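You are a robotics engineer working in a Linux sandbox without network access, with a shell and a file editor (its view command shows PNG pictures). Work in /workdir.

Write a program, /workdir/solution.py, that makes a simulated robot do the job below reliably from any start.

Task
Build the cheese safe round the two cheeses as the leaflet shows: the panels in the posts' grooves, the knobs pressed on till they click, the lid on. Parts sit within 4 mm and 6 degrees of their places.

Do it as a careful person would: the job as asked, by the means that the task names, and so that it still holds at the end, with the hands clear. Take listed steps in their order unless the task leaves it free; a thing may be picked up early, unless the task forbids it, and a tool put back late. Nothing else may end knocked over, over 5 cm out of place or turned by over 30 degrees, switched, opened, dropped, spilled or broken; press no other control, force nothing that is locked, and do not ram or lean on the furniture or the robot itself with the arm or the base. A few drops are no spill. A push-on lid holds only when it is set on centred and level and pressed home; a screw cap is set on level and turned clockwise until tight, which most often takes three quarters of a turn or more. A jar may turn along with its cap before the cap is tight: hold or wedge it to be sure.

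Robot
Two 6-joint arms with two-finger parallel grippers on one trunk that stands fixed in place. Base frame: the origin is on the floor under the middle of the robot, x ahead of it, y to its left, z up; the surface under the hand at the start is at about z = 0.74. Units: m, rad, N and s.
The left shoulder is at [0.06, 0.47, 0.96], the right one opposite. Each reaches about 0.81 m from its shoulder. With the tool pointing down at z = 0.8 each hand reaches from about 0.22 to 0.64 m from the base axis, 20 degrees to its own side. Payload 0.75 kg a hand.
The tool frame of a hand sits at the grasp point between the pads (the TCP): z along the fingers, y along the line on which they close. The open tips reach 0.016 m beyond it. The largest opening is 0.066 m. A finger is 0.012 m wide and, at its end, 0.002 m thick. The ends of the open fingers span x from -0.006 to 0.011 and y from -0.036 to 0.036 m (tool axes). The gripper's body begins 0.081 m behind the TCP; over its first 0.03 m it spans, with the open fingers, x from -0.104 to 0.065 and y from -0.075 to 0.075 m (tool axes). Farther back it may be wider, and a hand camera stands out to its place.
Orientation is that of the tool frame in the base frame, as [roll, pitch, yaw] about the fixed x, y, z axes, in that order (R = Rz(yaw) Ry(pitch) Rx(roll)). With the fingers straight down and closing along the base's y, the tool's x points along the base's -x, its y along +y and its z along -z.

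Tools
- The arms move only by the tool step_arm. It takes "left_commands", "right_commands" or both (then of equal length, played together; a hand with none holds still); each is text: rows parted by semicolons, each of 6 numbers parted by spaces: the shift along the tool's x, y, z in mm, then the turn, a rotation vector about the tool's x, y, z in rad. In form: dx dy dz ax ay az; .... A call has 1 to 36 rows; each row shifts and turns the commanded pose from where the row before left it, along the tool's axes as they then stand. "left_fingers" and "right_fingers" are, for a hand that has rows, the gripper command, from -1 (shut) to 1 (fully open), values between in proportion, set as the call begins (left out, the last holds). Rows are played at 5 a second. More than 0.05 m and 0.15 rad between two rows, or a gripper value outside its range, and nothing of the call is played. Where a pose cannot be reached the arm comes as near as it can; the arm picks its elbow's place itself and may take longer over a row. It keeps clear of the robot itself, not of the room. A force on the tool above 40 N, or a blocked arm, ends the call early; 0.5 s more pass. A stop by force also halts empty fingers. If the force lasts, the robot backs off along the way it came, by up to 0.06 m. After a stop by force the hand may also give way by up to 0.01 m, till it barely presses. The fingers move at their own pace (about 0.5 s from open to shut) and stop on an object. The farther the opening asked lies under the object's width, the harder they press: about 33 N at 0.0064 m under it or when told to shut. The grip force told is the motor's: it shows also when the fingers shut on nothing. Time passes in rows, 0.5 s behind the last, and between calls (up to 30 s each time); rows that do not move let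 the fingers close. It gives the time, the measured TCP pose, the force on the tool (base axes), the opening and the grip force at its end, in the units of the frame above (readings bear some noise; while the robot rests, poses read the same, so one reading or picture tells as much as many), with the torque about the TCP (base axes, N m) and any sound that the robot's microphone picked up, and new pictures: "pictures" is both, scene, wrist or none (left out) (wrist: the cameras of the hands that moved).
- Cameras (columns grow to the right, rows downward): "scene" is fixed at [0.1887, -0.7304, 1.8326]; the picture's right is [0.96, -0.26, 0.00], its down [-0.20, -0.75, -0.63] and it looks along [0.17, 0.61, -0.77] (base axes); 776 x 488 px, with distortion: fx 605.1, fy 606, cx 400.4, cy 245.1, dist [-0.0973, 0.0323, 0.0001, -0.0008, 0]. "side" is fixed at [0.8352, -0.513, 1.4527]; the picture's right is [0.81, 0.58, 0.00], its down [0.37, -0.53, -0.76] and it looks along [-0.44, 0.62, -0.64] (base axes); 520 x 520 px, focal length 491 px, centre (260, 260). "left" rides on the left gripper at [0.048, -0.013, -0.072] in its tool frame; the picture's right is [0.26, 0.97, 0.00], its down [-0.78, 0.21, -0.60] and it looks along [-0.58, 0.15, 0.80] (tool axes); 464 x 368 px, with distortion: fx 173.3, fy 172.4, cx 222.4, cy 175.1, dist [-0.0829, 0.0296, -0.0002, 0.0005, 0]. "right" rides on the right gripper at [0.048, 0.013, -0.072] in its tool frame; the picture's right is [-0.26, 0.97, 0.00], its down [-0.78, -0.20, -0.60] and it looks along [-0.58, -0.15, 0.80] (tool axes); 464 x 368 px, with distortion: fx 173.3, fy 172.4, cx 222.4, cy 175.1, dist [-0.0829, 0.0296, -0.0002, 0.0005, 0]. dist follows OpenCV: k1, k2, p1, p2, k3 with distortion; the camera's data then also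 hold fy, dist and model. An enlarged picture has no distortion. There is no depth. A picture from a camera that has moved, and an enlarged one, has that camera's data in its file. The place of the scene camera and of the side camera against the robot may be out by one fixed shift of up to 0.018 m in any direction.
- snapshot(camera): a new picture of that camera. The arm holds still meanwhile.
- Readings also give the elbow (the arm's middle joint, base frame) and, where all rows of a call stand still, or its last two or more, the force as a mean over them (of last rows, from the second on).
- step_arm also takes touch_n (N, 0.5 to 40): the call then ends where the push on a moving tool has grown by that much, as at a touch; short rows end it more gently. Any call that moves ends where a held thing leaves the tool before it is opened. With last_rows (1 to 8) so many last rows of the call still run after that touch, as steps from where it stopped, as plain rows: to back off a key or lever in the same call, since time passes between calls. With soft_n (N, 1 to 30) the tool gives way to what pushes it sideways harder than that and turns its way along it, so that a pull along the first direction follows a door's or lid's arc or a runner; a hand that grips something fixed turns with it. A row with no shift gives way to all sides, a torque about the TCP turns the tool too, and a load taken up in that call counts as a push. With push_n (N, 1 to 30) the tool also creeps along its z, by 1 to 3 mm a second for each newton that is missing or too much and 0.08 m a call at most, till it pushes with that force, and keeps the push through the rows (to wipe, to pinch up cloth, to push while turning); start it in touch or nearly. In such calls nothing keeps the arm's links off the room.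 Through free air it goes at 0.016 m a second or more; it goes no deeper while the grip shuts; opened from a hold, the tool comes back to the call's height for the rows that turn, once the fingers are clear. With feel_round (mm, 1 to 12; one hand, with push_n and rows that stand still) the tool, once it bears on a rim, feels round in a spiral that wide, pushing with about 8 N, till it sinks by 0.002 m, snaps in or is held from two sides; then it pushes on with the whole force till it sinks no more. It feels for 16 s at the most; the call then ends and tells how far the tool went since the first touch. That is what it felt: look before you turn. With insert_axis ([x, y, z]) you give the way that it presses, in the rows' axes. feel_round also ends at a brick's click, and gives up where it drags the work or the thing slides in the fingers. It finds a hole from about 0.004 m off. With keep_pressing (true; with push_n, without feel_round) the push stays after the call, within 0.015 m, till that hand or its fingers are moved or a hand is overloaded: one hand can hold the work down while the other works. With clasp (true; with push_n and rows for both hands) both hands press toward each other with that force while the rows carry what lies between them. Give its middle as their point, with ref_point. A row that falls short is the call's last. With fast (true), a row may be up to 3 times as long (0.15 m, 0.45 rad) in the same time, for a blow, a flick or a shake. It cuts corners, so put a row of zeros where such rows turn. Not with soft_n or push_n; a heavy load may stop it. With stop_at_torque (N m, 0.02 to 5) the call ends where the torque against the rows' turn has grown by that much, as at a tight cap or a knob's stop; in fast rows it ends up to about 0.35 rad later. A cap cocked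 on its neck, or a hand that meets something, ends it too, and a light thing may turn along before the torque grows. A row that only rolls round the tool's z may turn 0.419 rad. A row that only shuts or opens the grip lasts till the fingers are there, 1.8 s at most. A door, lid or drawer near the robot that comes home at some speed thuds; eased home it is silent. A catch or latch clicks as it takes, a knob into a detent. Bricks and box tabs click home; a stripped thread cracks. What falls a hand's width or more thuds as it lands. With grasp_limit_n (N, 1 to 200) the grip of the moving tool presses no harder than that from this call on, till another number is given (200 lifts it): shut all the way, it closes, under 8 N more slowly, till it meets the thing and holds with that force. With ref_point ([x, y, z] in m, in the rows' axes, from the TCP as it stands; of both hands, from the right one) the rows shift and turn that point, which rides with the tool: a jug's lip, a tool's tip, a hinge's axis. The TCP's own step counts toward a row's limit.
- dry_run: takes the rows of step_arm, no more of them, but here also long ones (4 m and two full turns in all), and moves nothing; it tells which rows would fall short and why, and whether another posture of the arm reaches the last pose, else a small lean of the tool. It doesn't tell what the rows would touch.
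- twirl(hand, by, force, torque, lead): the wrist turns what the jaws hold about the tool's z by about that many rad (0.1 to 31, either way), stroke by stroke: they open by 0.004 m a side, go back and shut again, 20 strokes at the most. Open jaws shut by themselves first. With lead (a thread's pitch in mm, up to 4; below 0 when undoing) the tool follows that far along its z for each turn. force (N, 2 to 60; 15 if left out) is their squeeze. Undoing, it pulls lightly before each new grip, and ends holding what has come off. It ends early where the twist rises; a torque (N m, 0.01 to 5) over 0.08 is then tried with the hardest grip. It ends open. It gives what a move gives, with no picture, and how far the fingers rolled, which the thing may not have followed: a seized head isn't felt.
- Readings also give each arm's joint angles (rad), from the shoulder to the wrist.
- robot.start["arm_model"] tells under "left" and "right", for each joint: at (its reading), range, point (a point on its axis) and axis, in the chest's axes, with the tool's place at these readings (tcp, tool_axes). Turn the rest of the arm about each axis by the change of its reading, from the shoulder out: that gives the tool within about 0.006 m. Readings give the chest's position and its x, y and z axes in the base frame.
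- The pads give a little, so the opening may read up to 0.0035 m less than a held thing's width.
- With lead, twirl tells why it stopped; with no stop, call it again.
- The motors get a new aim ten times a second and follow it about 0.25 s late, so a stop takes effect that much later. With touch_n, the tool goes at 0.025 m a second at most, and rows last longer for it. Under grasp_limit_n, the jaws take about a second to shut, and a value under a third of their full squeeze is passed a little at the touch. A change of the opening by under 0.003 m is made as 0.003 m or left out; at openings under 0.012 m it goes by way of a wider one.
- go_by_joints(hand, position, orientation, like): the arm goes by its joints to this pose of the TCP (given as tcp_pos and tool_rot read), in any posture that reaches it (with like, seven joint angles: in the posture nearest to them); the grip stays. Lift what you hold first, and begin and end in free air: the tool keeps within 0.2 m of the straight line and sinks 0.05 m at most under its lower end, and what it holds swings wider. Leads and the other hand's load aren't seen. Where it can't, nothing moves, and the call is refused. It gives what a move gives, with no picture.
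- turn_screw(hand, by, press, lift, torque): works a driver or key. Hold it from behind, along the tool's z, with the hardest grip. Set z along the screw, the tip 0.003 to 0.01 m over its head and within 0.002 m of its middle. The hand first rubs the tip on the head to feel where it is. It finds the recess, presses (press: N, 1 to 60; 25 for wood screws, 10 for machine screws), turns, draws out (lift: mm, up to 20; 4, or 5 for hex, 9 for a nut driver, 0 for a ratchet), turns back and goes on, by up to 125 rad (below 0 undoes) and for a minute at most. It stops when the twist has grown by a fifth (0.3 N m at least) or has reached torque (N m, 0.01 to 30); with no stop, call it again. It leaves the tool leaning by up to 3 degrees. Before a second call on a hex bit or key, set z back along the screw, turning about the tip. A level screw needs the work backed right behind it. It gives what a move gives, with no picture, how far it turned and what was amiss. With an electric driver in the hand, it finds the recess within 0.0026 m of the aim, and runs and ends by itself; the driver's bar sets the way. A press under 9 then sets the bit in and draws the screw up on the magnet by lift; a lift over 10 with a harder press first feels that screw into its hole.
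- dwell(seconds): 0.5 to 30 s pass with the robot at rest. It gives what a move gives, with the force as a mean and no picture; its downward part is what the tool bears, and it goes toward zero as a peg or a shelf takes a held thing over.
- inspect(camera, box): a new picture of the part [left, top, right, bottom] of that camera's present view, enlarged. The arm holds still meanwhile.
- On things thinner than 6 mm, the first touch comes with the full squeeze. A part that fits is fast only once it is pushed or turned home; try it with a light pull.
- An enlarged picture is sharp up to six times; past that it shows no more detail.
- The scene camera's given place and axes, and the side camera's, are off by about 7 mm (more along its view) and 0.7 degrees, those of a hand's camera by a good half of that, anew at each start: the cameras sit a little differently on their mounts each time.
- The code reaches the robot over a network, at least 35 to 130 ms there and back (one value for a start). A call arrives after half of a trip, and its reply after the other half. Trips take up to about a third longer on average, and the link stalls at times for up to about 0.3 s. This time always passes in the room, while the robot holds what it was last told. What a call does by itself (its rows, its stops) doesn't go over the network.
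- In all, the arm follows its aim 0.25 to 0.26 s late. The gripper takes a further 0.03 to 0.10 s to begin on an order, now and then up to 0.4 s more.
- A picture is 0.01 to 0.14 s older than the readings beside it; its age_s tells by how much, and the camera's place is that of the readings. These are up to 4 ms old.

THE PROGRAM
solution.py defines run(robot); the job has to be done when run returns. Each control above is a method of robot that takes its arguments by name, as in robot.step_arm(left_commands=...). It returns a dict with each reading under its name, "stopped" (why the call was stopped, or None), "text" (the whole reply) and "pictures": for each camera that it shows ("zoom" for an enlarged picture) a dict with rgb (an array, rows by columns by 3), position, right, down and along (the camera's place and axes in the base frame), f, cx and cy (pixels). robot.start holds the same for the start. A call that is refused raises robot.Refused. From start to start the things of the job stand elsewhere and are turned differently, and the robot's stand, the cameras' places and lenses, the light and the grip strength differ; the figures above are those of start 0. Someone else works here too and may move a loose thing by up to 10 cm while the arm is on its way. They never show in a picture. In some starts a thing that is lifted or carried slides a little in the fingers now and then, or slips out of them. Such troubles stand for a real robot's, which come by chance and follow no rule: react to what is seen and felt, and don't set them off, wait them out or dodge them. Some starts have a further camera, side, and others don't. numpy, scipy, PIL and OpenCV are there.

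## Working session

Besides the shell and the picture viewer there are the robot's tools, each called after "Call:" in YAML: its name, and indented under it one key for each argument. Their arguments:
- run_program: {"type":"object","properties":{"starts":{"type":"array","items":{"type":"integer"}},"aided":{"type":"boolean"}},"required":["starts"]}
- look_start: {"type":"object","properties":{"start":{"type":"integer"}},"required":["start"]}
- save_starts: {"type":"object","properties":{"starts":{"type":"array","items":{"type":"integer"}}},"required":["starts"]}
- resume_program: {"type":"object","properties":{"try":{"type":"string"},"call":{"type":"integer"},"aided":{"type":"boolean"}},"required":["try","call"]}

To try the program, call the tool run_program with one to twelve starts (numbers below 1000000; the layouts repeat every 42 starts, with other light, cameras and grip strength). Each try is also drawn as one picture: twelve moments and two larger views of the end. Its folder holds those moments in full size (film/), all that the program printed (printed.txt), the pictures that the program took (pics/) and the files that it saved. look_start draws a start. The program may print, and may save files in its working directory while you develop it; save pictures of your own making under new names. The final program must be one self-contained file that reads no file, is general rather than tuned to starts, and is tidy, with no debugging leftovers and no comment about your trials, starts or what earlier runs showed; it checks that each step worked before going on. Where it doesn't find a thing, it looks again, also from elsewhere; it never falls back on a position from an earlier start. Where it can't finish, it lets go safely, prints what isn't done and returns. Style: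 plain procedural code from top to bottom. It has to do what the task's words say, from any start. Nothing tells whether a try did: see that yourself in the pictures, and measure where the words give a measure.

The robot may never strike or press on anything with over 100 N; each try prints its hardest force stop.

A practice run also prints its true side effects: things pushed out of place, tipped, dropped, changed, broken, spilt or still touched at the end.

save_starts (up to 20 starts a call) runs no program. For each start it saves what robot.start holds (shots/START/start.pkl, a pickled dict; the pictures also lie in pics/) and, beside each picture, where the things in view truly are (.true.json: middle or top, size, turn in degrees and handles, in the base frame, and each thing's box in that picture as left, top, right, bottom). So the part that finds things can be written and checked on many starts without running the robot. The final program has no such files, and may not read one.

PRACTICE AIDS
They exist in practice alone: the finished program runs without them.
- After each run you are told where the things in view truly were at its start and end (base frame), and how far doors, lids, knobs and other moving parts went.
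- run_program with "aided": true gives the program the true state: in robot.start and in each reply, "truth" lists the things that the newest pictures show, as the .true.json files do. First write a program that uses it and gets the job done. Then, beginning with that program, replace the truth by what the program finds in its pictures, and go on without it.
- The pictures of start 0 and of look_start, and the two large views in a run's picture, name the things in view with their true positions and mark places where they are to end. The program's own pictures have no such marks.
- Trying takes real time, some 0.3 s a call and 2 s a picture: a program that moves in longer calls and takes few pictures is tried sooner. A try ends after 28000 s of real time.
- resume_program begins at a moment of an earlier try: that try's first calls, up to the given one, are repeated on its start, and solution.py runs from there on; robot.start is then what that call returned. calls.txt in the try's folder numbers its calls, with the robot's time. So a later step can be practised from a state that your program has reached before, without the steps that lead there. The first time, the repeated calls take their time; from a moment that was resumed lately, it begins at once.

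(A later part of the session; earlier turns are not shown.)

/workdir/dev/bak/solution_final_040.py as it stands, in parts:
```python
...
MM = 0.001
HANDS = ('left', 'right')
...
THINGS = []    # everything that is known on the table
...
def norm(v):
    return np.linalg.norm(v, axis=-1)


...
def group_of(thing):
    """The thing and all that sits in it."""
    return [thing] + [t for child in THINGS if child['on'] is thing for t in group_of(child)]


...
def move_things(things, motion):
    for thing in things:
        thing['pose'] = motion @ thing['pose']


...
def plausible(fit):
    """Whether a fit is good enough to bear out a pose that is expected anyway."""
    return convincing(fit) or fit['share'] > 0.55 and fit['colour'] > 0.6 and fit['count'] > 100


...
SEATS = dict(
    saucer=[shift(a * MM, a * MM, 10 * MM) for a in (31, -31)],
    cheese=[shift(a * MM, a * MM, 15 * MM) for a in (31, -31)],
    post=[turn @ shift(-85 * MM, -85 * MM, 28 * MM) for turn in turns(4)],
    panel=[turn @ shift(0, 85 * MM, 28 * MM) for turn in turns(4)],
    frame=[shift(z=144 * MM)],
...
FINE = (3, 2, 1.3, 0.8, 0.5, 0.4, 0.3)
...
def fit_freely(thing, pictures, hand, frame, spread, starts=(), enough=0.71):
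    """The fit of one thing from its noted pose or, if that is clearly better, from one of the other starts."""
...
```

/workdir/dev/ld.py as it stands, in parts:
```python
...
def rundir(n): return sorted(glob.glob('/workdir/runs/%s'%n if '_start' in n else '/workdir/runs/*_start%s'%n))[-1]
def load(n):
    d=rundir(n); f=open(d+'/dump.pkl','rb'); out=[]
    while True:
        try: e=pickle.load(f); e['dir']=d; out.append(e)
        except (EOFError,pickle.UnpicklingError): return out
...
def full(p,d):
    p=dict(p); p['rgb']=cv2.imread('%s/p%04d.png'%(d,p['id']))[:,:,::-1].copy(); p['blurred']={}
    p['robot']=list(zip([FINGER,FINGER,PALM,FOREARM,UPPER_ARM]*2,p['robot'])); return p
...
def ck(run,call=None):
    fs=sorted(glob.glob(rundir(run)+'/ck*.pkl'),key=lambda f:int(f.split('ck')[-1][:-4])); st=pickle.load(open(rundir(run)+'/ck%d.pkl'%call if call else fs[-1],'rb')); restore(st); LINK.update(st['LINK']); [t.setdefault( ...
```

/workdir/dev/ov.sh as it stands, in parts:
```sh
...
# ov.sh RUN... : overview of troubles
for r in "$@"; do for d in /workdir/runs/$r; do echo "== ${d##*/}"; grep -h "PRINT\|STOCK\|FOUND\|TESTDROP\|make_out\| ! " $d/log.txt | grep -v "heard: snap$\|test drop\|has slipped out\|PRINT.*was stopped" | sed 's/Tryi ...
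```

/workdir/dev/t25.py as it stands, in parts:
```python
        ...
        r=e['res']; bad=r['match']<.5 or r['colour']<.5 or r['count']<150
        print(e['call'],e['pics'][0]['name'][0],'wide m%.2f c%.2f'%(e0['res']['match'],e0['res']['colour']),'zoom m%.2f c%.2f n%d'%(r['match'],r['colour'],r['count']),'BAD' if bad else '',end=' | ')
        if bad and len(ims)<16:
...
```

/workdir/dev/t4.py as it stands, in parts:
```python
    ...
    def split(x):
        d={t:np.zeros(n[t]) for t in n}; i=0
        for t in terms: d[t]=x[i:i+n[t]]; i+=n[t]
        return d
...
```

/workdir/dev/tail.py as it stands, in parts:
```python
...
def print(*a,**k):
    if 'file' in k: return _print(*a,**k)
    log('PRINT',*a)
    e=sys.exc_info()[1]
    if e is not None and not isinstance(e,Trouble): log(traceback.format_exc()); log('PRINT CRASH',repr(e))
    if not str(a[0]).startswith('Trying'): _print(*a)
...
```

```bash
cd /workdir && sed -n 1,60p dev/src/65_things.py; cat dev/src/75_measure.py; sed -n 95,318p dev/src/80_skills.py
```

```text
# ---------------------------------------------------------------- keeping track of the things
# A thing has a kind, a pose and the thing that it sits in ('on'; None on the table or in a hand).  Also noted:
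# whether it is seated in the safe, has clicked there and how often it was pressed, its slot in a rack ('home'),
# whether it is lost, lies askew after a fall, may have been shaken out of its seat or is so cramped that the fingers
# come barely open, whether a post's model is turned to its grooves, and the grasps that failed on it.

ROUND = ('saucer', 'cheese', 'knob')
LOOKOUTS = {'left': ((0.34, 0.62), (0.5, 0.5), (0.42, 0.3), (0.32, 0.12)),
            'right': ((0.34, -0.4), (0.5, -0.34), (0.42, -0.14))}


def new_thing(kind, T=shift(z=TABLE), on=None):
    home = on and (on, inv(on['pose']) @ T)
    return dict(kind=kind, pose=T, on=on, seated=False, clicked=False, presses=0,
                home=home, lost=False, askew=False, cramped=False, shaken=False, turned=False, failed=[])


def root_thing(thing):
    return root_thing(thing['on']) if thing['on'] else thing


def holder_of(thing):
    return next((hand for hand in HANDS if ARM[hand]['held'] is thing), None)


def loaded_hand():
    return next((hand for hand in HANDS if ARM[hand]['held']), None)


def group_of(thing):
    """The thing and all that sits in it."""
    return [thing] + [t for child in THINGS if child['on'] is thing for t in group_of(child)]


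def all_but(things):
    return [t for t in THINGS if not any(t is s for s in things)]


def corners_of(things):
    return np.concatenate([apply(T, shape['corners']) for shape, T in shapes_of(things)])


def move_things(things, motion):
    for thing in things:
        thing['pose'] = motion @ thing['pose']


def displacement(thing, T):
    """How far the thing's corners lie from the nearest ones of a like thing at the pose T."""
    corners = SHAPE[thing['kind']]['corners']
    return norm(apply(thing['pose'], corners)[:, None] - apply(T, corners)).min(1).max()


def level_pose(thing):
    return pose(rz(yaw_of(thing['pose'])), thing['pose'][:3, 3] * (1, 1, 0))


def resting_pose(thing):
    """The thing's pose; if it stands on the table, without the small lean and lift that measuring gives it."""
    return thing['pose'] if thing['on'] or thing['askew'] or holder_of(thing) else level_pose(thing) @ shift(z=TABLE)
# ---------------------------------------------------------------- measuring at close range

FINE = (3, 2, 1.3, 0.8, 0.5, 0.4, 0.3)


class Moved(Trouble):
    """A thing is not where it was; it has been found again."""


def close_ups(names, things, margin=8 * MM):
    corners = corners_of(things)
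    points = np.concatenate([corners + step for step in margin * BOX_SIDES])
    return [picture for picture in (take_picture(name, points[::max(1, len(points) // 300)]) for name in names)
            if picture]


def set_pose(thing, T):
    """Notes a measured pose; for a held thing that also tells how it lies in the hand."""
    thing['pose'] = T
    for hand in HANDS:
        if ARM[hand]['held'] is thing:
            ARM[hand]['grip'] = inv(tool_at(hand)) @ T


def watch_table(hand):
    """Makes sure that the table still looks as it did when the hand's way was planned."""
    moved = take_stock([hand] + fixed_cameras())
    if moved:
        raise Moved('the %s has moved' % moved[0]['kind'])


def held_body(hand):
    """The held thing as a body that can slide and swing between the pads."""
    thing = ARM[hand]['held']
    swing = 0.05 if thing['kind'] in ROUND + ('lid', 'frame') else 0.02
    return shapes_of([thing]), tool_at(hand) @ PAD, [4 * MM, 1.5 * MM, 4 * MM, swing, 0.1, swing]


def locate(things, hand, pictures):
    """Measures a group of things anew, together with what the hand holds.  Searches for the group if it has moved."""
    held, best = [ARM[hand]['held']] if ARM[hand]['held'] else [], None
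    move_things(things, resting_pose(things[0]) @ inv(things[0]['pose']))
    for part, slack, widths in ((things, 3 * MM, FINE), (things[:1], 3 * MM, FINE), (things, 7 * MM, (7, 4.5) + FINE)):
        bodies = [standing_body(part, slack)] + [held_body(hand) for _ in held]
        fits = fit_bodies(bodies, pictures, shapes_of(all_but(part + held)), widths, hand)
        if best is None or outdoes(fits[0], best[0]):
            best = fits
        if best[0]['match'] > 0.6 and convincing(best[0]):
            break
    else:
        if has_moved(things, [take_picture(name) for name in [hand] + fixed_cameras()]):
            raise Moved('the %s has moved' % things[0]['kind'])
    if not plausible(best[0]):
        things[0]['lost'] = True
        raise Trouble('the %s is not where it was' % things[0]['kind'])
    move_things(things, best[0]['motion'])
    for thing, fit in zip(held, best[1:]):
        set_pose(thing, fit['motion'] @ thing['pose'])


def fit_freely(thing, pictures, hand, frame, spread, starts=(), enough=0.71):
    """The fit of one thing from its noted pose or, if that is clearly better, from one of the other starts."""
    others, fits = shapes_of(all_but([thing])), []
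    for start in [np.eye(4)] + [frame @ twist(x) @ inv(frame) for x in starts]:
        fit = fit_edges([(SHAPE[thing['kind']], start @ thing['pose'])], pictures, frame, spread, others, FINE, hand)
        fits.append(dict(fit, pose=fit['motion'] @ start @ thing['pose']))
        if (fit['match'] + fit['share']) / 2 > enough and convincing(fit):
            break
    best = max([fit for fit in fits if outdoes(fit, fits[0])] or fits[:1], key=merit_of)
    if thing['kind'] in ROUND:
        best['pose'] = best['pose'] @ pose(rz(yaw_of(inv(best['pose']) @ thing['pose'])))
    return best


def fit_for_taking(thing, pictures, hand, grasp):
    """The fit of a thing that may lean.  A racked panel is seen nearly edge on, so its foot is kept in the slot."""
    if thing['on'] and thing['on']['kind'] == 'panel_rack':
        starts = [(0, 0, z * MM, lean, 0, 0) for z, lean in ((-3, 0), (3, 0), (0, 0.05), (0, -0.05))]
        return fit_freely(thing, pictures, hand, thing['pose'], [3 * MM, 0.8 * MM, 3 * MM, 0.03, 0.02, 0.012], starts)
    starts = [(x * MM, y * MM, 0, -y / 100, x / 100, 0) for x, y in ((0, 5), (0, -5), (5, 0), (-5, 0))]
    return fit_freely(thing, pictures, hand, thing['pose'] @ grasp, [3 * MM] * 3 + [0.04] * 3, starts)


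def measure_grip(hand, pictures):
    """Measures how the held thing lies between the pads, where it can slide and swing."""
    thing = ARM[hand]['held']
    starts = [(x * MM, 0, z * MM, 0, turn, 0) for x, z in ((0, 0), (0, 6), (5, 3), (-5, 3), (0, 12))
              for turn in (0, 0.08, -0.08, 0.2, -0.2, 0.4, -0.4)][1:]
    fit = fit_freely(thing, pictures, hand, *held_body(hand)[1:], starts)
    if not plausible(fit):
        raise Trouble('the %s is not seen in the hand' % thing['kind'])
    moved = norm(corners_of([thing]) - apply(fit['pose'], SHAPE[thing['kind']]['corners'])).max()
    set_pose(thing, fit['pose'])
    return moved


def turn_to_grooves(post, pictures):
    """Turns a post's model by quarters till its grooves lie where the pictures show them.  Gives that turn's lead."""
    scores = []
    for turn in turns(4):
        T, score = post['pose'] @ turn, 0
        for picture in pictures:
            X, uv, normal, tint = edge_samples([(SHAPE['post'], T)], picture, shapes_of(all_but([post])), 3000)
            local = np.abs(apply(inv(T), X))
            groove = (local[:, :2].min(1) < 6 * MM) & (local[:, :2].max(1) > 5 * MM) & (local[:, 2] > 0.07)
            if groove.sum() > 5:
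                distance = norm(T[:3, 3] + 0.11 * T[:3, 2] - picture['pose'][:3, 3])
                sigma = max(0.8, 0.4 * MM * picture['lens']['f'][0] / distance)
                found, weight = edge_candidates(picture, uv[groove], normal[groove], tint[groove], sigma)
                score += ((weight * np.exp(-0.5 * (found / sigma) ** 2)).max(1) - 0.25).sum()
        scores.append(score)
    set_pose(post, post['pose'] @ turns(4)[int(np.argmax(scores))])
    return np.diff(np.sort(scores))[-1]
def check_hold(hand):
    """Lets the arm come to rest and makes sure that the hand still holds its thing."""
    thing = ARM[hand]['held']
    rest(hand)
    if ARM[hand]['width'] < 1.2 * MM:
        ARM[hand].update(held=None, grip=None)
        thing.update(lost=True, askew=True, pose=shift(z=TABLE - corners_of([thing])[:, 2].min()) @ thing['pose'])
        raise Trouble('the %s has slipped out of the hand' % thing['kind'])


def draw_clear(hand):
    """Makes sure that the hand holds its thing, and lifts it till it is clear of all others."""
    thing = ARM[hand]['held']
    check_hold(hand)
    for _ in range(8):
        if gap_between([thing], shapes_of(all_but([thing]))) < 4 * MM:
            withdraw(hand, (0, 0, 0.02), 0.005)
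            check_hold(hand)


def pick(hand, thing, grasp):
    park(OTHER[hand])
    approach(hand, thing, grasp)
    close_on(hand, thing)
    before, start = dict(thing), tool_at(hand)
    take_hold(hand, thing)
    withdraw(hand, (0, 0, LIFT), 0.005)
    if before['on'] and tool_at(hand)[2, 3] < start[2, 3] + LIFT / 2:
        glide(hand, start, 0.005, learn=False)
        let_go(hand, size_of(thing, 'opening'))
        thing.update(before, failed=thing['failed'] + [grasp])
        raise Trouble('the %s sticks' % thing['kind'])
    draw_clear(hand)
    measure_grip(hand, close_ups([hand] + fixed_cameras(), [thing]))


def best_goal(hand, places, rise):
    """Of the held thing's poses in these places, the cost of the one that suits the grip best, and that pose."""
    thing, goals = ARM[hand]['held'], [(np.inf, None)]
    for eased, extra in ((False, 0), (True, 2)):
        stance = stance_of(hand, thing, rise, eased=eased)
        goals += [(extra + stance(T @ inv(ARM[hand]['grip'])), T) for T in like_poses(thing, places)]
    return min(goals, key=lambda goal: goal[0])


def set_into(hand, holder, seats, rise, entry):
    """Sets the held thing into the one of the holder's seats that suits the grip best, and lets go.  Gives the seat.

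    The thing is brought rise above it, where all large corrections are made, and starts to enter it entry above it.
    """
    thing = ARM[hand]['held']
    goal = best_goal(hand, seats, rise)[1]
    if goal is None:
        raise Trouble('the %s cannot be set in with this grip' % thing['kind'])
    seat = inv(holder['pose']) @ goal
    tool = lambda height: shift(z=height) @ holder['pose'] @ seat @ inv(ARM[hand]['grip'])
    ends = lambda: apply(ARM[hand]['grip'], size_of(thing, 'ends'))

    def look():
        check_hold(hand)
        there = [thing, new_thing(thing['kind'], holder['pose'] @ seat)] if rise < 0.1 else [thing]
        pictures = close_ups([hand] + fixed_cameras(), there, 0.015)
        measure_grip(hand, pictures)
        locate(group_of(holder), hand, pictures + close_ups([hand], group_of(holder)))

    height = rise
    travel(hand, tool(height))
    for _ in range(6):
        look()
        if norm(apply(tool_at(hand), ends()) - apply(tool(height), ends())).max() > 5.5 * MM:
            height = rise
            draw_clear(hand)
        elif height == rise:
            height = entry + 4 * MM
        else:
            settle(hand, tool(height), ends())
            if lower(hand, tool(0)) < (5 if thing['kind'] == 'knob' else 3) * MM:
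                if thing['kind'] == 'cheese':
                    settle(hand, tool(1 * MM), ends(), 1.1 * MM, tries=8)
                check_hold(hand)
                thing.update(pose=holder['pose'] @ seat, on=holder)
                let_go(hand, size_of(thing, 'opening'))
                return seat
        glide(hand, tool(height), 0.005)
        settle(hand, tool(height), ends(), 1.2 * MM)
    glide(hand, tool(rise), 0.005)
    raise Trouble('the %s does not go into its place' % thing['kind'])


def sits_right(thing, T):
    miss = untwist(inv(T) @ thing['pose'] @ pose(rz(yaw_of(inv(thing['pose']) @ T) * (thing['kind'] in ROUND))))
    return norm(miss[:2]) < 2.8 * MM and abs(miss[2]) < 3.2 * MM and norm(miss[3:]) < 0.09


def check_seat(hand, thing, seat):
    """Measures a part that has been let go and notes it as seated if it sits right."""
    base = THINGS[0]
    thing['seated'] = False
    rest(hand)
    pictures = close_ups([hand] + fixed_cameras(), [thing], 0.015)
    locate(group_of(base), hand, pictures + close_ups([hand], group_of(base)))
    along = 0.3 * MM if thing['kind'] == 'panel' else 3 * MM
    on_ring = [(x, y, 3 * MM, 15 * y, -15 * x, 0) for x, y, _ in circle(5, 0, n=6) * MM if thing['kind'] == 'saucer']
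    fit = fit_freely(thing, pictures, hand, thing['pose'], [along, 3 * MM, 3 * MM] + [0.05] * 3, on_ring, 0.85)
    thing.update(pose=fit['pose'], lost=not plausible(fit))
    if thing['lost'] or not sits_right(thing, base['pose'] @ seat):
        raise Trouble('the %s does not sit right' % thing['kind'])
    aside = (fit['pose'] - base['pose'] @ seat)[:2, 3] * (thing['kind'] in ('saucer', 'cheese'))
    thing.update(pose=shift(*aside) @ base['pose'] @ seat, on=base, seated=True, askew=False, shaken=False)


def clicked():
    return 'snap' in LINK['heard'] or 'click' in LINK['heard']


def plan_press(hand, knob):
    """The cost of the most upright tool pose with the shut fingertips on a knob, that pose, and their point of touch.

    A tool that has to lean does so sideways, so that the fingertips' long edge stays level.
    """
    top, stance = apply(knob['pose'], np.array([0, 0, 23 * MM])), stance_of(hand, knob, LIFT, eased=True)
    heading, options = np.arctan2(*(top - SHOULDER[hand])[1::-1]), []
    for tilt, side in [(0, 0)] + list(itertools.product(np.radians((0, 4, 8, 12, 17, 23, 30, 38, 46)), (1, -1))):
        R = downward((0, 0, 0), heading, tilt)[:3, :3] @ rz(side * np.pi / 2)
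        tip = np.array([2.5, -2 * np.clip(R[2, 1] / 0.1, -1, 1), 16]) * MM
        T = pose(R, top - R @ tip)
        options.append((stance(T) + 3 * tilt, T, tip))
    return min(options, key=lambda option: option[0])


def press_home(hand, knob, T, tip):
    """Presses a knob straight down with the shut fingertips, harder step by step, till it clicks."""
    travel(hand, shift(z=0.015) @ T, 0.0)
    glide(hand, shift(z=5 * MM) @ T, 0.004)
    settle(hand, shift(z=5 * MM) @ T, tip[None])
    glide(hand, T, 0.003, learn=False)
    points, axes, tool = joint_axes(hand, ARM[hand]['q'])
    q, levers = ARM[hand]['q'], np.cross(axes, apply(tool, tip) - points)
    forth, back = friction_lag(hand, q, 1), friction_lag(hand, q, -1)
    start, aside = q + (forth + back) / 2 - (forth - back) / 2 * np.clip(levers[:, 2] / 0.02, -1, 1), np.zeros(2)
    springs = inv(levers[:, :2].T @ (levers[:, :2] / STIFFNESS[:, None]))
    for force in range(3, 60, 3):
        aim = start + levers @ np.r_[aside, -force] / STIFFNESS
        if not send(hand, [aim] * 2) or clicked() or LINK['reply'][hand + '_contact_force'][2] > 36:
            break
        aside += 0.6 * springs @ np.clip((apply(T, tip) - apply(tool_at(hand), tip))[:2], -2 * MM, 2 * MM)
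    withdraw(hand, (0, 0, 0.035))
    rest(hand, 2, fingers=size_of(knob, 'opening'))


def table_goal(hand, T):
    """Like best_goal for a place on the table; it lies a little higher where the fingers reach below the thing."""
    for height in (0, 3 * MM, 7 * MM):
        cost, goal = best_goal(hand, [shift(z=height) @ T], LIFT)
        if goal is not None:
            break
    return cost, goal


def lay_down(hand, T):
    """Lowers the held thing towards the pose T till it or the hand meets the table, and lets go."""
    thing = ARM[hand]['held']

    def tool(height):
        P = T @ inv(ARM[hand]['grip'])
        lowest = apply(P, hand_points(size_of(thing, 'opening'), thing, ARM[hand]['grip']))[:, 2].min()
        return shift(z=TABLE + height - lowest) @ P

    travel(hand, tool(LIFT))
    check_hold(hand)
    measure_grip(hand, close_ups([hand] + fixed_cameras(), [thing]))
    watch_table(hand)
    glide(hand, tool(8 * MM), 0.006)
    if thing['kind'] == 'post':
        settle(hand, tool(8 * MM), apply(ARM[hand]['grip'], SHAPE['post']['corners']))
    if lower(hand, tool(-1 * MM), 5 * MM) > 8 * MM:
        withdraw(hand, (0, 0, LIFT))
        raise Trouble('the %s met something on its way down' % thing['kind'])
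    check_hold(hand)
    T = shift(*(middle_of(thing) - middle_of(dict(thing, pose=T)))[:2]) @ T
    thing.update(pose=shift(z=TABLE - corners_of([dict(thing, pose=T)])[:, 2].min()) @ T,
                 askew=lean_of(T) > 0.06 or bool(thing['home']))
    let_go(hand, size_of(thing, 'opening'))
    rest(hand)
    if not thing['askew']:
        locate([thing], hand, close_ups([hand], [thing]))


def set_down(hand, T):
    """Stands the held thing on the table at T, turned as suits the grip."""
    T = table_goal(hand, T)[1]
    if T is None:
        raise Trouble('the %s cannot be set down with this grip' % ARM[hand]['held']['kind'])
    lay_down(hand, T)


def hand_over(giver, thing, second, meeting):
    taker = OTHER[giver]
    travel(giver, meeting @ inv(ARM[giver]['grip']))
    check_hold(giver)
    measure_grip(giver, close_ups([giver] + fixed_cameras(), [thing]))
    approach(taker, thing, second)
    close_on(taker, thing)
    take_hold(taker, thing)
    let_go(giver, size_of(thing, 'opening'))
    park(giver)
    check_hold(taker)
    measure_grip(taker, close_ups([taker] + fixed_cameras(), [thing]))


def slide(hand, thing, grasp, site):
    """Draws the base or a rack over the table to the site, holding it or a thing that stands in it."""
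    root = root_thing(thing)
    park(OTHER[hand])
    approach(hand, thing, grasp)
    close_on(hand, thing)
    grip, group = inv(tool_at(hand)) @ resting_pose(root), group_of(root)
    glide(hand, site @ inv(grip), 0.005, learn=False)
    T = tool_at(hand) @ grip
    move_things(group, pose(rz(yaw_of(T)), (*T[:2, 3], TABLE)) @ inv(root['pose']))
    glide(hand, tool_at(hand) @ shift(z=-0.5 * MM), learn=False)
    let_go(hand, size_of(thing, 'opening'))
    rest(hand)
    locate(group, hand, close_ups([hand] + fixed_cameras(), group))
```

```bash
cd /workdir && python - <<'EOF'
import cv2,glob,numpy as np
ims=[]
for s in (40,41,300,301,302,303,304,305,306,307):
    im=cv2.imread(sorted(glob.glob('runs/040_start%d/film/*s.png'%s))[-1]); im=cv2.resize(im,(500,315),interpolation=cv2.INTER_AREA); cv2.putText(im,str(s),(5,25),0,.8,(0,255,255),2); ims.append(im)
ims+=[ims[0]*0]*2
cv2.imwrite('dev/m1.png',np.vstack([np.hstack(ims[i:i+3]) for i in range(0,12,3)]))
EOF
```

```text
(no output)
```

View /workdir/dev/m1.png

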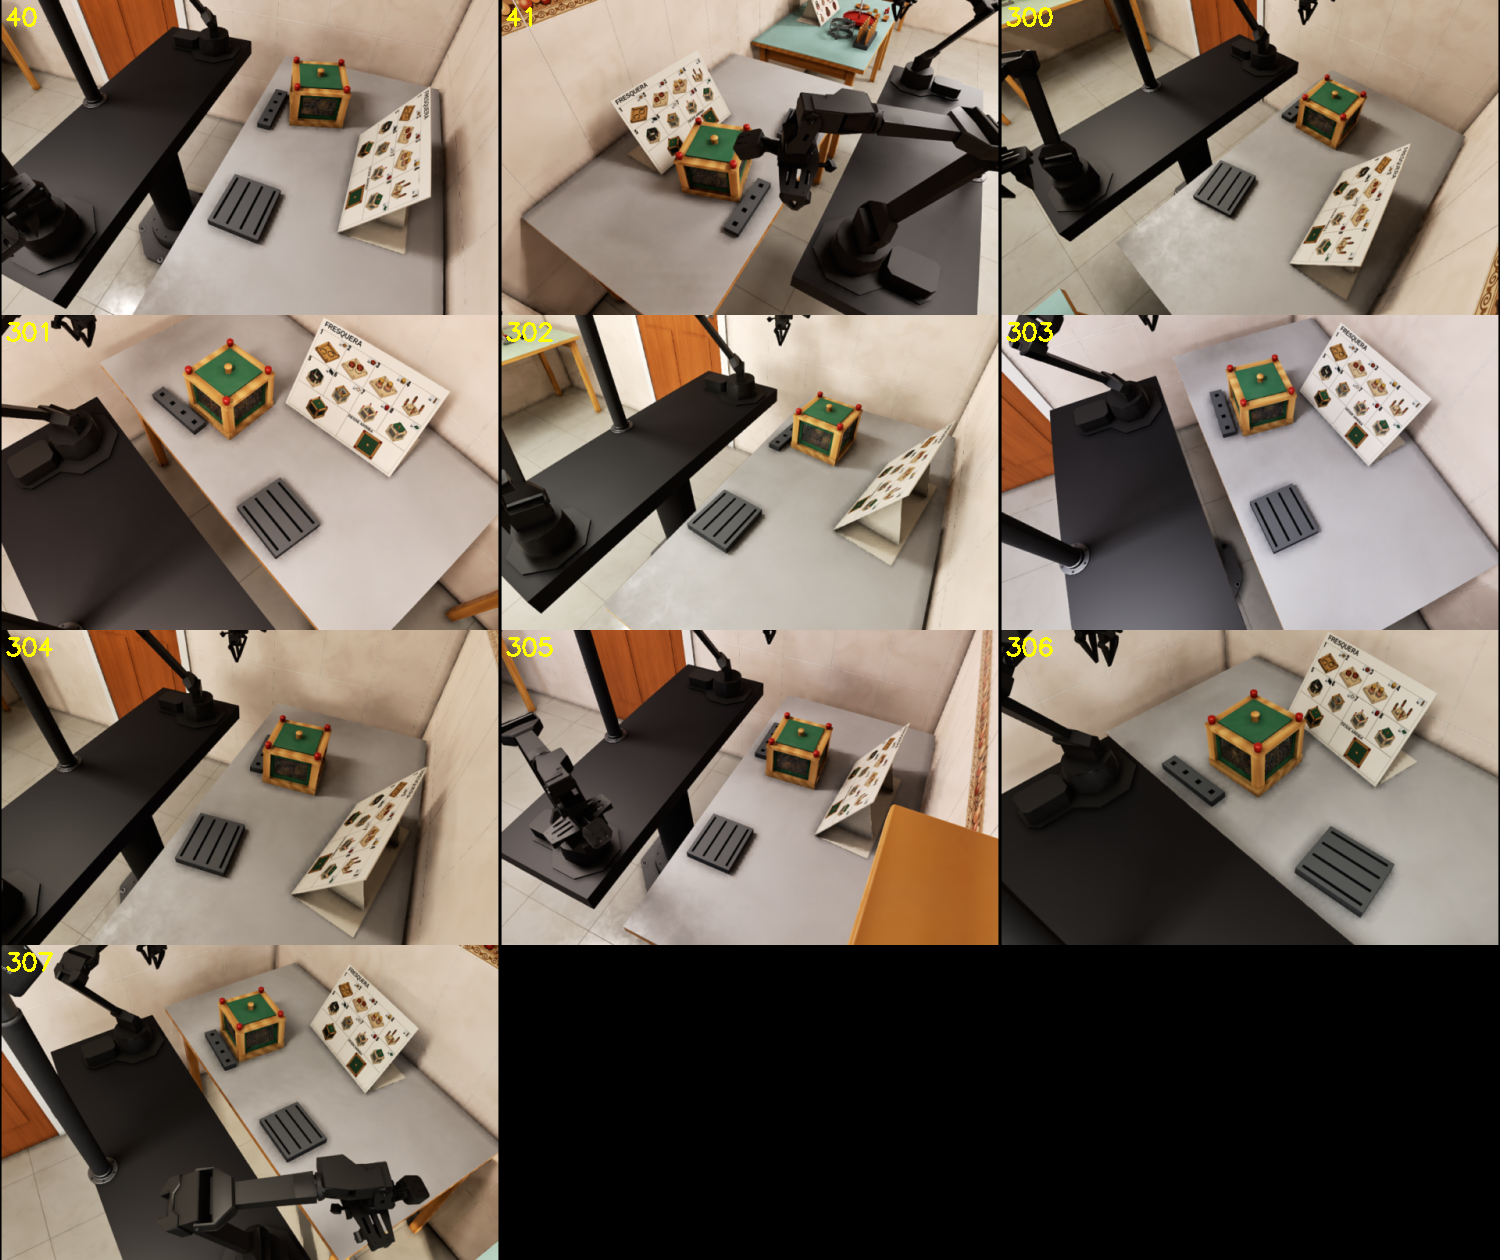

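```bash
cd /workdir && grep -n "SEATS" dev/src/*.py | cut -c1-190; grep -n "^def free_seats" -B14 -A10 dev/src/*.py | cut -d- -f3- | cut -c1-130; grep -n "free_seats" dev/src/*.py | cut -c1-170
```

```text
dev/src/70_plan.py:216:SEATS = dict(
dev/src/70_plan.py:235:    seats = [T for T in (base['pose'] @ seat for seat in SEATS[kind]) if all(norm(T[:3, 3] - p) > 0.02 for p in taken)]
dev/src/70_plan.py:265:    posts, total = [(SHAPE['post'], site @ seat) for seat in SEATS['post']], 0
dev/src/70_plan.py:268:        total += sum(min(6, best_grasp(thing, stance, site @ seat)[0]) for seat in SEATS[thing['kind']])
dev/src/85_recover.py:183:        if thing['kind'] not in SEATS:
dev/src/90_job.py:58:    seats = like_poses(thing, [THINGS[0]['pose'] @ seat for seat in SEATS[thing['kind']]])
dev/src/90_job.py:232:    return next((kind for kind in SEATS if loose(kind) or kind == 'knob' and knobs_to_press()), None)
dev/src/95_run.py:28:    for kind, seats in SEATS.items():
    cheese=[shift(a * MM, a * MM, 15 * MM) for a in (31, -31)],
    post=[turn @ shift(-85 * MM, -85 * MM, 28 * MM) for turn in turns(4)],
    panel=[turn @ shift(0, 85 * MM, 28 * MM) for turn in turns(4)],
    frame=[shift(z=144 * MM)],
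    knob=[turn @ shift(85 * MM, 85 * MM, 156 * MM) for turn in turns(4)],
    lid=[shift(z=148 * MM)])
PASSING_PLACE = make_shape(drums([(52, 0), (52, 20)]), gap=50)
WHOLE_SAFE = make_shape([block((-100, -100, 0), (100, 100, 178))], gap=50)


def loose(kind):
    return [t for t in THINGS if t['kind'] == kind and not t['seated']]


dev/src/70_plan.py:232:def free_seats(kind):
    base = THINGS[0]
    taken = [t['pose'][:3, 3] for t in THINGS if t['kind'] == kind and t['seated']]
    seats = [T for T in (base['pose'] @ seat for seat in SEATS[kind]) if all(norm(T[:3, 3] - p) > 0.02 for p in taken)]
    if kind == 'cheese':
        saucers = [t['pose'][:3, 3] for t in THINGS if t['kind'] == 'saucer']
        seats = [shift(*min((p - T[:3, 3] for p in saucers), key=norm)[:2] / 2) @ T for T in seats]
    return seats


def slots_of(thing):
dev/src/70_plan.py:232:def free_seats(kind):
dev/src/85_recover.py:151:    starts += [T for T in free_seats(thing['kind']) + slots_of(thing) + [thing['pose']]
dev/src/87_right.py:73:    places = upright_places(OTHER[giver], thing) + free_seats(thing['kind']) * (thing['kind'] == 'panel')
dev/src/90_job.py:123:                                for T in free_seats(kind)):
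dev/src/90_job.py:141:    seats = free_seats(kind)
dev/src/90_job.py:170:    seat = set_into(hand, THINGS[0], free_seats(thing['kind']), size_of(thing, 'rise'), size_of(thing, 'entry'))
dev/src/90_job.py:208:        placed = [t for t in loose(kind) if again and any(sits_right(t, T) for T in like_poses(t, free_seats(kind)))]
dev/src/90_job.py:212:            if in_order and best_goal(hand, free_seats(kind), size_of(thing, 'rise'))[0] < np.inf:
```

```bash
cd /workdir && python - <<'EOF'
import cv2,glob,json,numpy as np,os
d='runs/040_start301/pics/'
L=sorted((int(os.path.basename(f).split('_')[0]),f) for f in glob.glob(d+'*_zoom.png'))
ims=[]
for n,f in L:
    if not 300<n<720: continue
    j=json.load(open(f[:-3]+'json')); p=j['position']
    im=cv2.imread(f); h=cv2.cvtColor(im,cv2.COLOR_BGR2HSV)
    red=(((h[...,0]<9)|(h[...,0]>170))&(h[...,1]>120)&(h[...,2]>40)).mean(); yel=((h[...,0]>18)&(h[...,0]<30)&(h[...,1]>100)&(h[...,2]>120)).mean()
    if p[2]<1.1 and red>0.04 and yel>0.05:
        im=cv2.resize(im,(210,170),interpolation=cv2.INTER_AREA); cv2.putText(im,str(n),(3,16),0,.55,(255,255,255),2); ims.append(im)
print(len(ims)); ims=ims[:35]
while len(ims)%7: ims.append(ims[0]*0)
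cv2.imwrite('dev/m1.png',np.vstack([np.hstack(ims[i:i+7]) for i in range(0,len(ims),7)]))
a=[cv2.imread(f) for f in sorted(glob.glob('runs/040_start305/film/*s.png'))[6:8]]+[cv2.imread(f) for f in sorted(glob.glob('runs/040_start41/film/*s.png'))[10:11]]
cv2.imwrite('dev/m2.png',np.hstack([cv2.resize(a[0][60:300,340:580],(420,420)),cv2.resize(a[1][60:300,340:580],(420,420)),cv2.resize(a[2][130:370,220:460],(420,420))]))
EOF
```

```text
17
```

View /workdir/dev/m1.png

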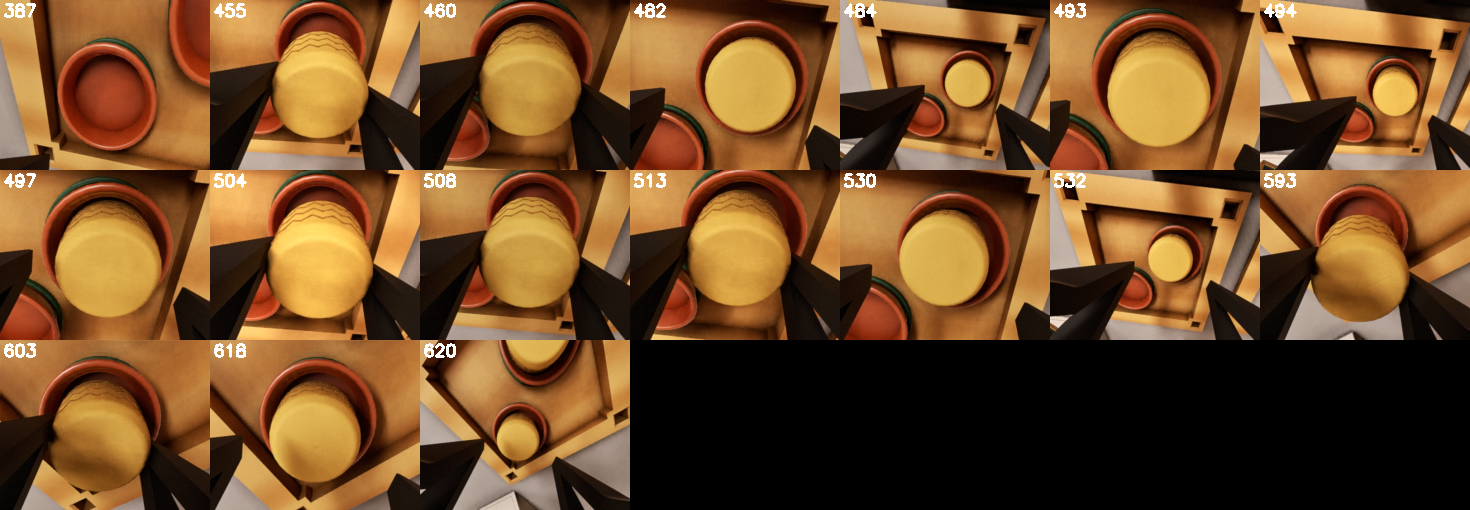

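View /workdir/dev/m2.png

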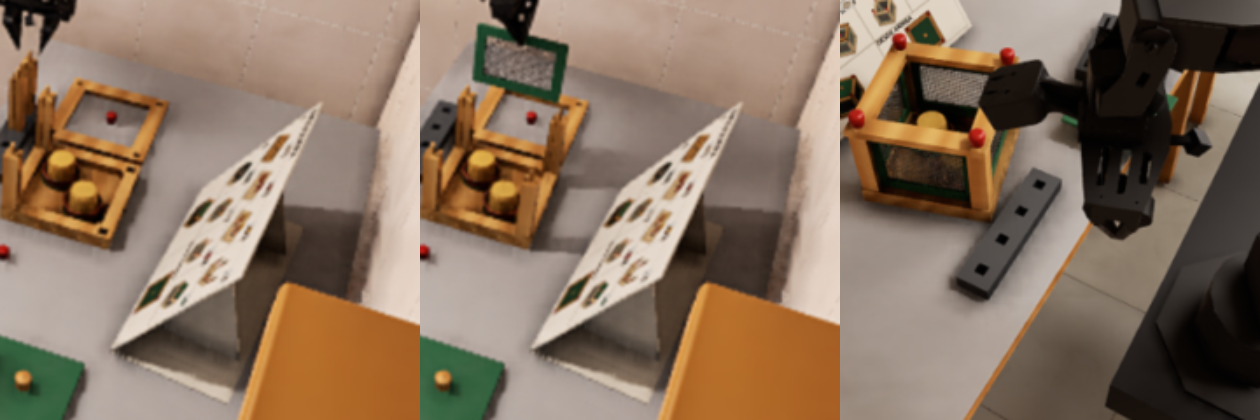

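```bash
cd /workdir/dev; cat > t82.py <<'EOF'
# cheese against ring and against its saucer, at each check
from ld import *
TR={278:((469,343,-96),[((440,377),(440,378)),((495,309),(495,308))]),279:((490,233,-90),[((459,263),(460,265)),((520,202),(521,201))]),280:((494,263,-88),[((463,293),(462,293)),((525,233),(525,233))]),
281:((508,268,-96),[((479,300),(478,303)),((534,235),(534,234))]),282:((492,409,-81),[((457,435),(456,436)),((526,383),(526,383))]),283:((475,344,-89),[((445,375),(444,375)),((505,314),(505,315))]),
284:((514,334,-89),[((481,365),(481,364)),((543,304),(544,303))]),285:((446,265,-88),[((415,294),(414,295)),((477,235),(479,234))]),286:((490,343,-90),[((460,374),(461,374)),((520,312),(520,312))]),
287:((489,286,-91),[((457,317),(459,317)),((518,254),(519,254))]),288:((479,350,-84),[((445,377),(446,378)),((511,321),(509,320))]),289:((502,336,-92),[((472,368),(472,368)),((531,303),(531,302))]),
290:((502,323,-86),[((469,350),(468,351)),((533,294),(535,294))]),291:((503,349,-90),[((471,379),(472,381)),((533,319),(533,319))]),294:((527,319,-86),[((493,348),(493,348)),((558,290),(559,291))]),
295:((471,366,-90),[((441,396),(440,397)),((501,335),(502,333))]),296:((500,352,-80),[((465,378),(464,378)),((534,327),(535,327))]),297:((501,300,-1),[((532,330),(533,331)),((471,269),(470,269))]),
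298:((503,445,-81),[((467,470),(467,471)),((536,419),(537,419))]),299:((462,226,-97),[((435,260),(436,260)),((489,192),(490,192))])}
import re
for s,(b,pairs) in TR.items():
    run='%s_start%d'%('038' if s<288 else '039',s)
    calls=[int(l.split()[0]) for l in open(rundir(run)+'/log.txt') if 'seated cheese' in l]
    D=load(run); ck(run); TH={e['pic']['id']:e['things'] for e in D if e['tag']=='pic' and e['pic']}; seen=set()
    for e in D:
        if e['tag']=='fit' and e['gauge'] in HANDS and e['items'][0][0]=='base' and tuple(e['widths'])==FINE and e['call'] not in seen and e['call'] in calls:
            seen.add(e['call']); P=[full(p,e['dir']) for p in e['pics']][:-1]; THINGS[:]=TH[e['pics'][-1]['id']]; G=group_of(THINGS[0])
            move_things(G,e['res']['motion']@e['items'][0][1]@inv(G[0]['pose']))
            c=next(t for t in G if t['kind']=='cheese' and not t['seated']); sa=min((t for t in G if t['kind']=='saucer'),key=lambda t:norm((t['pose']-c['pose'])[:3,3]))
            seat=min((G[0]['pose']@T for T in SEATS['cheese']),key=lambda T:norm((T-c['pose'])[:3,3]))[:2,3]
            c['pose']=fit_freely(c,P,e['gauge'],c['pose'],[3*MM]*3+[0.05]*3,[],0.85)['pose']
            f=fit_freely(sa,P,e['gauge'],sa['pose'],[2*MM,2*MM,0.3*MM]+[0.003]*3)
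            tp=min(pairs,key=lambda p:norm(np.subtract(p[0],b[:2])-(seat-G[0]['pose'][:2,3])*1000))
            r=lambda v:'%5.1f %5.1f'%tuple(v*1000)
            print(s,'cheese',r(c['pose'][:2,3]-seat),'| saucer noted',r(sa['pose'][:2,3]-seat),'now',r(f['pose'][:2,3]-seat),'m%.2f c%.2f n%d'%(f['match'],f['colour'],f['count']),int(plausible(f)),'| rel',r((c['pose']-f['pose'])[:2,3]),'true',np.subtract(tp[1],tp[0]),flush=True)
EOF
timeout 560 python t82.py
```

```text
278 cheese  -0.8  -0.7 | saucer noted  -0.6  -0.3 now  -0.4  -0.5 m0.86 c0.85 n694 1 | rel  -0.4  -0.2 true [0 1]
278 cheese  -1.1  -1.2 | saucer noted  -1.6  -0.4 now  -1.4  -0.4 m0.87 c0.82 n693 1 | rel   0.3  -0.8 true [ 0 -1]
279 cheese  -0.7  -0.9 | saucer noted  -1.3   0.1 now  -1.3   0.0 m0.85 c0.81 n674 1 | rel   0.6  -0.9 true [ 1 -1]
279 cheese  -0.1   0.5 | saucer noted   0.0  -1.0 now   0.0  -1.2 m0.87 c0.83 n696 1 | rel  -0.1   1.7 true [1 2]
280 cheese  -0.4  -0.4 | saucer noted   0.7  -0.3 now   0.8  -0.4 m0.86 c0.82 n727 1 | rel  -1.2   0.0 true [-1  0]
280 cheese  -0.9  -0.7 | saucer noted  -1.4  -0.1 now  -1.3  -0.0 m0.85 c0.76 n709 1 | rel   0.4  -0.6 true [0 0]
281 cheese  -1.4   0.3 | saucer noted  -0.6  -1.0 now  -0.7  -1.1 m0.87 c0.81 n734 1 | rel  -0.7   1.4 true [-1  3]
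281 cheese  -0.9   0.5 | saucer noted  -1.5   1.4 now  -1.3   1.2 m0.86 c0.80 n715 1 | rel   0.5  -0.7 true [ 0 -1]
282 cheese  -0.6   0.3 | saucer noted  -0.0   0.1 now   0.2  -0.1 m0.85 c0.76 n615 1 | rel  -0.8   0.4 true [-1  1]
282 cheese  -2.0  -0.4 | saucer noted  -1.4  -0.2 now  -1.2  -0.2 m0.86 c0.79 n583 1 | rel  -0.7  -0.2 true [0 0]
283 cheese  -1.2   0.6 | saucer noted  -1.2  -0.0 now  -1.1  -0.1 m0.84 c0.73 n718 1 | rel  -0.1   0.7 true [0 1]
283 cheese  -0.1   0.2 | saucer noted   1.1   0.4 now   1.3   0.2 m0.85 c0.82 n571 1 | rel  -1.4   0.0 true [-1  0]
284 cheese  -0.0   0.4 | saucer noted  -1.5  -0.1 now  -1.5  -0.0 m0.85 c0.76 n575 1 | rel   1.5   0.4 true [ 1 -1]
284 cheese   0.6   0.5 | saucer noted  -0.1   0.6 now  -0.0   0.7 m0.87 c0.78 n579 1 | rel   0.6  -0.2 true [ 0 -1]
285 cheese   0.5  -1.5 | saucer noted  -0.9  -0.2 now  -0.9  -0.3 m0.86 c0.80 n742 1 | rel   1.4  -1.2 true [ 2 -1]
285 cheese   0.3  -0.6 | saucer noted   1.0  -0.6 now   1.0  -0.7 m0.84 c0.80 n801 1 | rel  -0.7   0.1 true [-1  1]
286 cheese   1.4  -0.4 | saucer noted   0.8   0.2 now   0.8   0.2 m0.86 c0.77 n611 1 | rel   0.5  -0.6 true [1 0]
286 cheese  -1.1   0.1 | saucer noted  -1.4   0.7 now  -1.2   0.6 m0.87 c0.81 n589 1 | rel   0.2  -0.6 true [0 0]
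287 cheese  -1.0  -0.9 | saucer noted  -1.7  -0.5 now  -1.6  -0.8 m0.86 c0.88 n713 1 | rel   0.5  -0.1 true [1 0]
287 cheese   0.5  -1.3 | saucer noted  -1.0  -0.4 now  -0.9  -0.4 m0.84 c0.88 n641 1 | rel   1.4  -0.9 true [2 0]
288 cheese  -2.9  -0.8 | saucer noted  -1.8  -0.6 now  -1.8  -0.9 m0.87 c0.80 n766 1 | rel  -1.2   0.0 true [-2 -1]
288 cheese   0.9   0.3 | saucer noted   0.3  -0.4 now   0.4  -0.4 m0.87 c0.84 n783 1 | rel   0.5   0.7 true [1 1]
289 cheese   1.2   1.2 | saucer noted  -0.2   0.4 now  -0.0   0.2 m0.87 c0.83 n720 1 | rel   1.2   1.0 true [0 0]
289 cheese  -0.0  -1.3 | saucer noted  -0.9  -0.8 now  -1.0  -0.7 m0.87 c0.80 n738 1 | rel   1.0  -0.7 true [ 0 -1]
290 cheese  -0.7  -0.1 | saucer noted  -1.3  -0.2 now  -1.4  -0.4 m0.85 c0.76 n558 1 | rel   0.7   0.3 true [2 0]
290 cheese  -1.0  -1.0 | saucer noted  -0.1  -1.3 now   0.0  -1.5 m0.83 c0.71 n589 1 | rel  -1.0   0.5 true [-1  1]
291 cheese   0.7   0.2 | saucer noted  -0.8  -0.5 now  -0.8  -0.7 m0.85 c0.79 n712 1 | rel   1.5   0.9 true [1 2]
291 cheese  -0.8   1.4 | saucer noted  -1.2   0.6 now  -1.2   0.5 m0.86 c0.80 n664 1 | rel   0.4   0.9 true [0 0]
294 cheese  -1.0  -0.5 | saucer noted  -1.5  -0.1 now  -1.3  -0.3 m0.86 c0.80 n454 1 | rel   0.3  -0.2 true [1 1]
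294 cheese  -0.7   0.0 | saucer noted  -0.4   0.6 now  -0.0   0.4 m0.85 c0.81 n459 1 | rel  -0.6  -0.4 true [0 0]
295 cheese   0.5  -0.2 | saucer noted   0.6  -0.5 now   0.6  -0.7 m0.86 c0.85 n749 1 | rel  -0.1   0.5 true [-1  1]
295 cheese   0.5  -1.1 | saucer noted  -1.3   0.6 now  -1.2   0.6 m0.85 c0.83 n748 1 | rel   1.7  -1.7 true [ 1 -2]
296 cheese  -1.1  -0.3 | saucer noted  -1.8  -0.3 now  -1.7  -0.4 m0.85 c0.77 n703 1 | rel   0.6   0.0 true [1 0]
296 cheese  -0.2   0.1 | saucer noted   0.6   0.4 now   0.7   0.3 m0.85 c0.81 n688 1 | rel  -0.9  -0.1 true [-1  0]
297 cheese   0.4  -0.8 | saucer noted   1.8  -0.5 now   2.0  -0.5 m0.84 c0.80 n424 1 | rel  -1.5  -0.3 true [-1  0]
297 cheese   0.2  -0.2 | saucer noted   0.2  -0.4 now   0.1  -0.4 m0.85 c0.76 n440 1 | rel   0.1   0.2 true [1 1]
298 cheese  -1.1  -0.3 | saucer noted  -1.9  -0.1 now  -1.8  -0.2 m0.85 c0.76 n778 1 | rel   0.7  -0.0 true [1 0]
298 cheese  -0.4   0.0 | saucer noted  -0.0  -0.0 now   0.3  -0.1 m0.88 c0.84 n556 1 | rel  -0.7   0.1 true [0 1]
299 cheese  -0.1  -0.5 | saucer noted  -0.7   0.6 now  -0.7   0.5 m0.86 c0.82 n755 1 | rel   0.7  -0.9 true [1 0]
299 cheese   0.5  -1.5 | saucer noted  -0.5  -0.3 now  -0.3  -0.3 m0.88 c0.87 n722 1 | rel   0.8  -1.2 true [1 0]
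```

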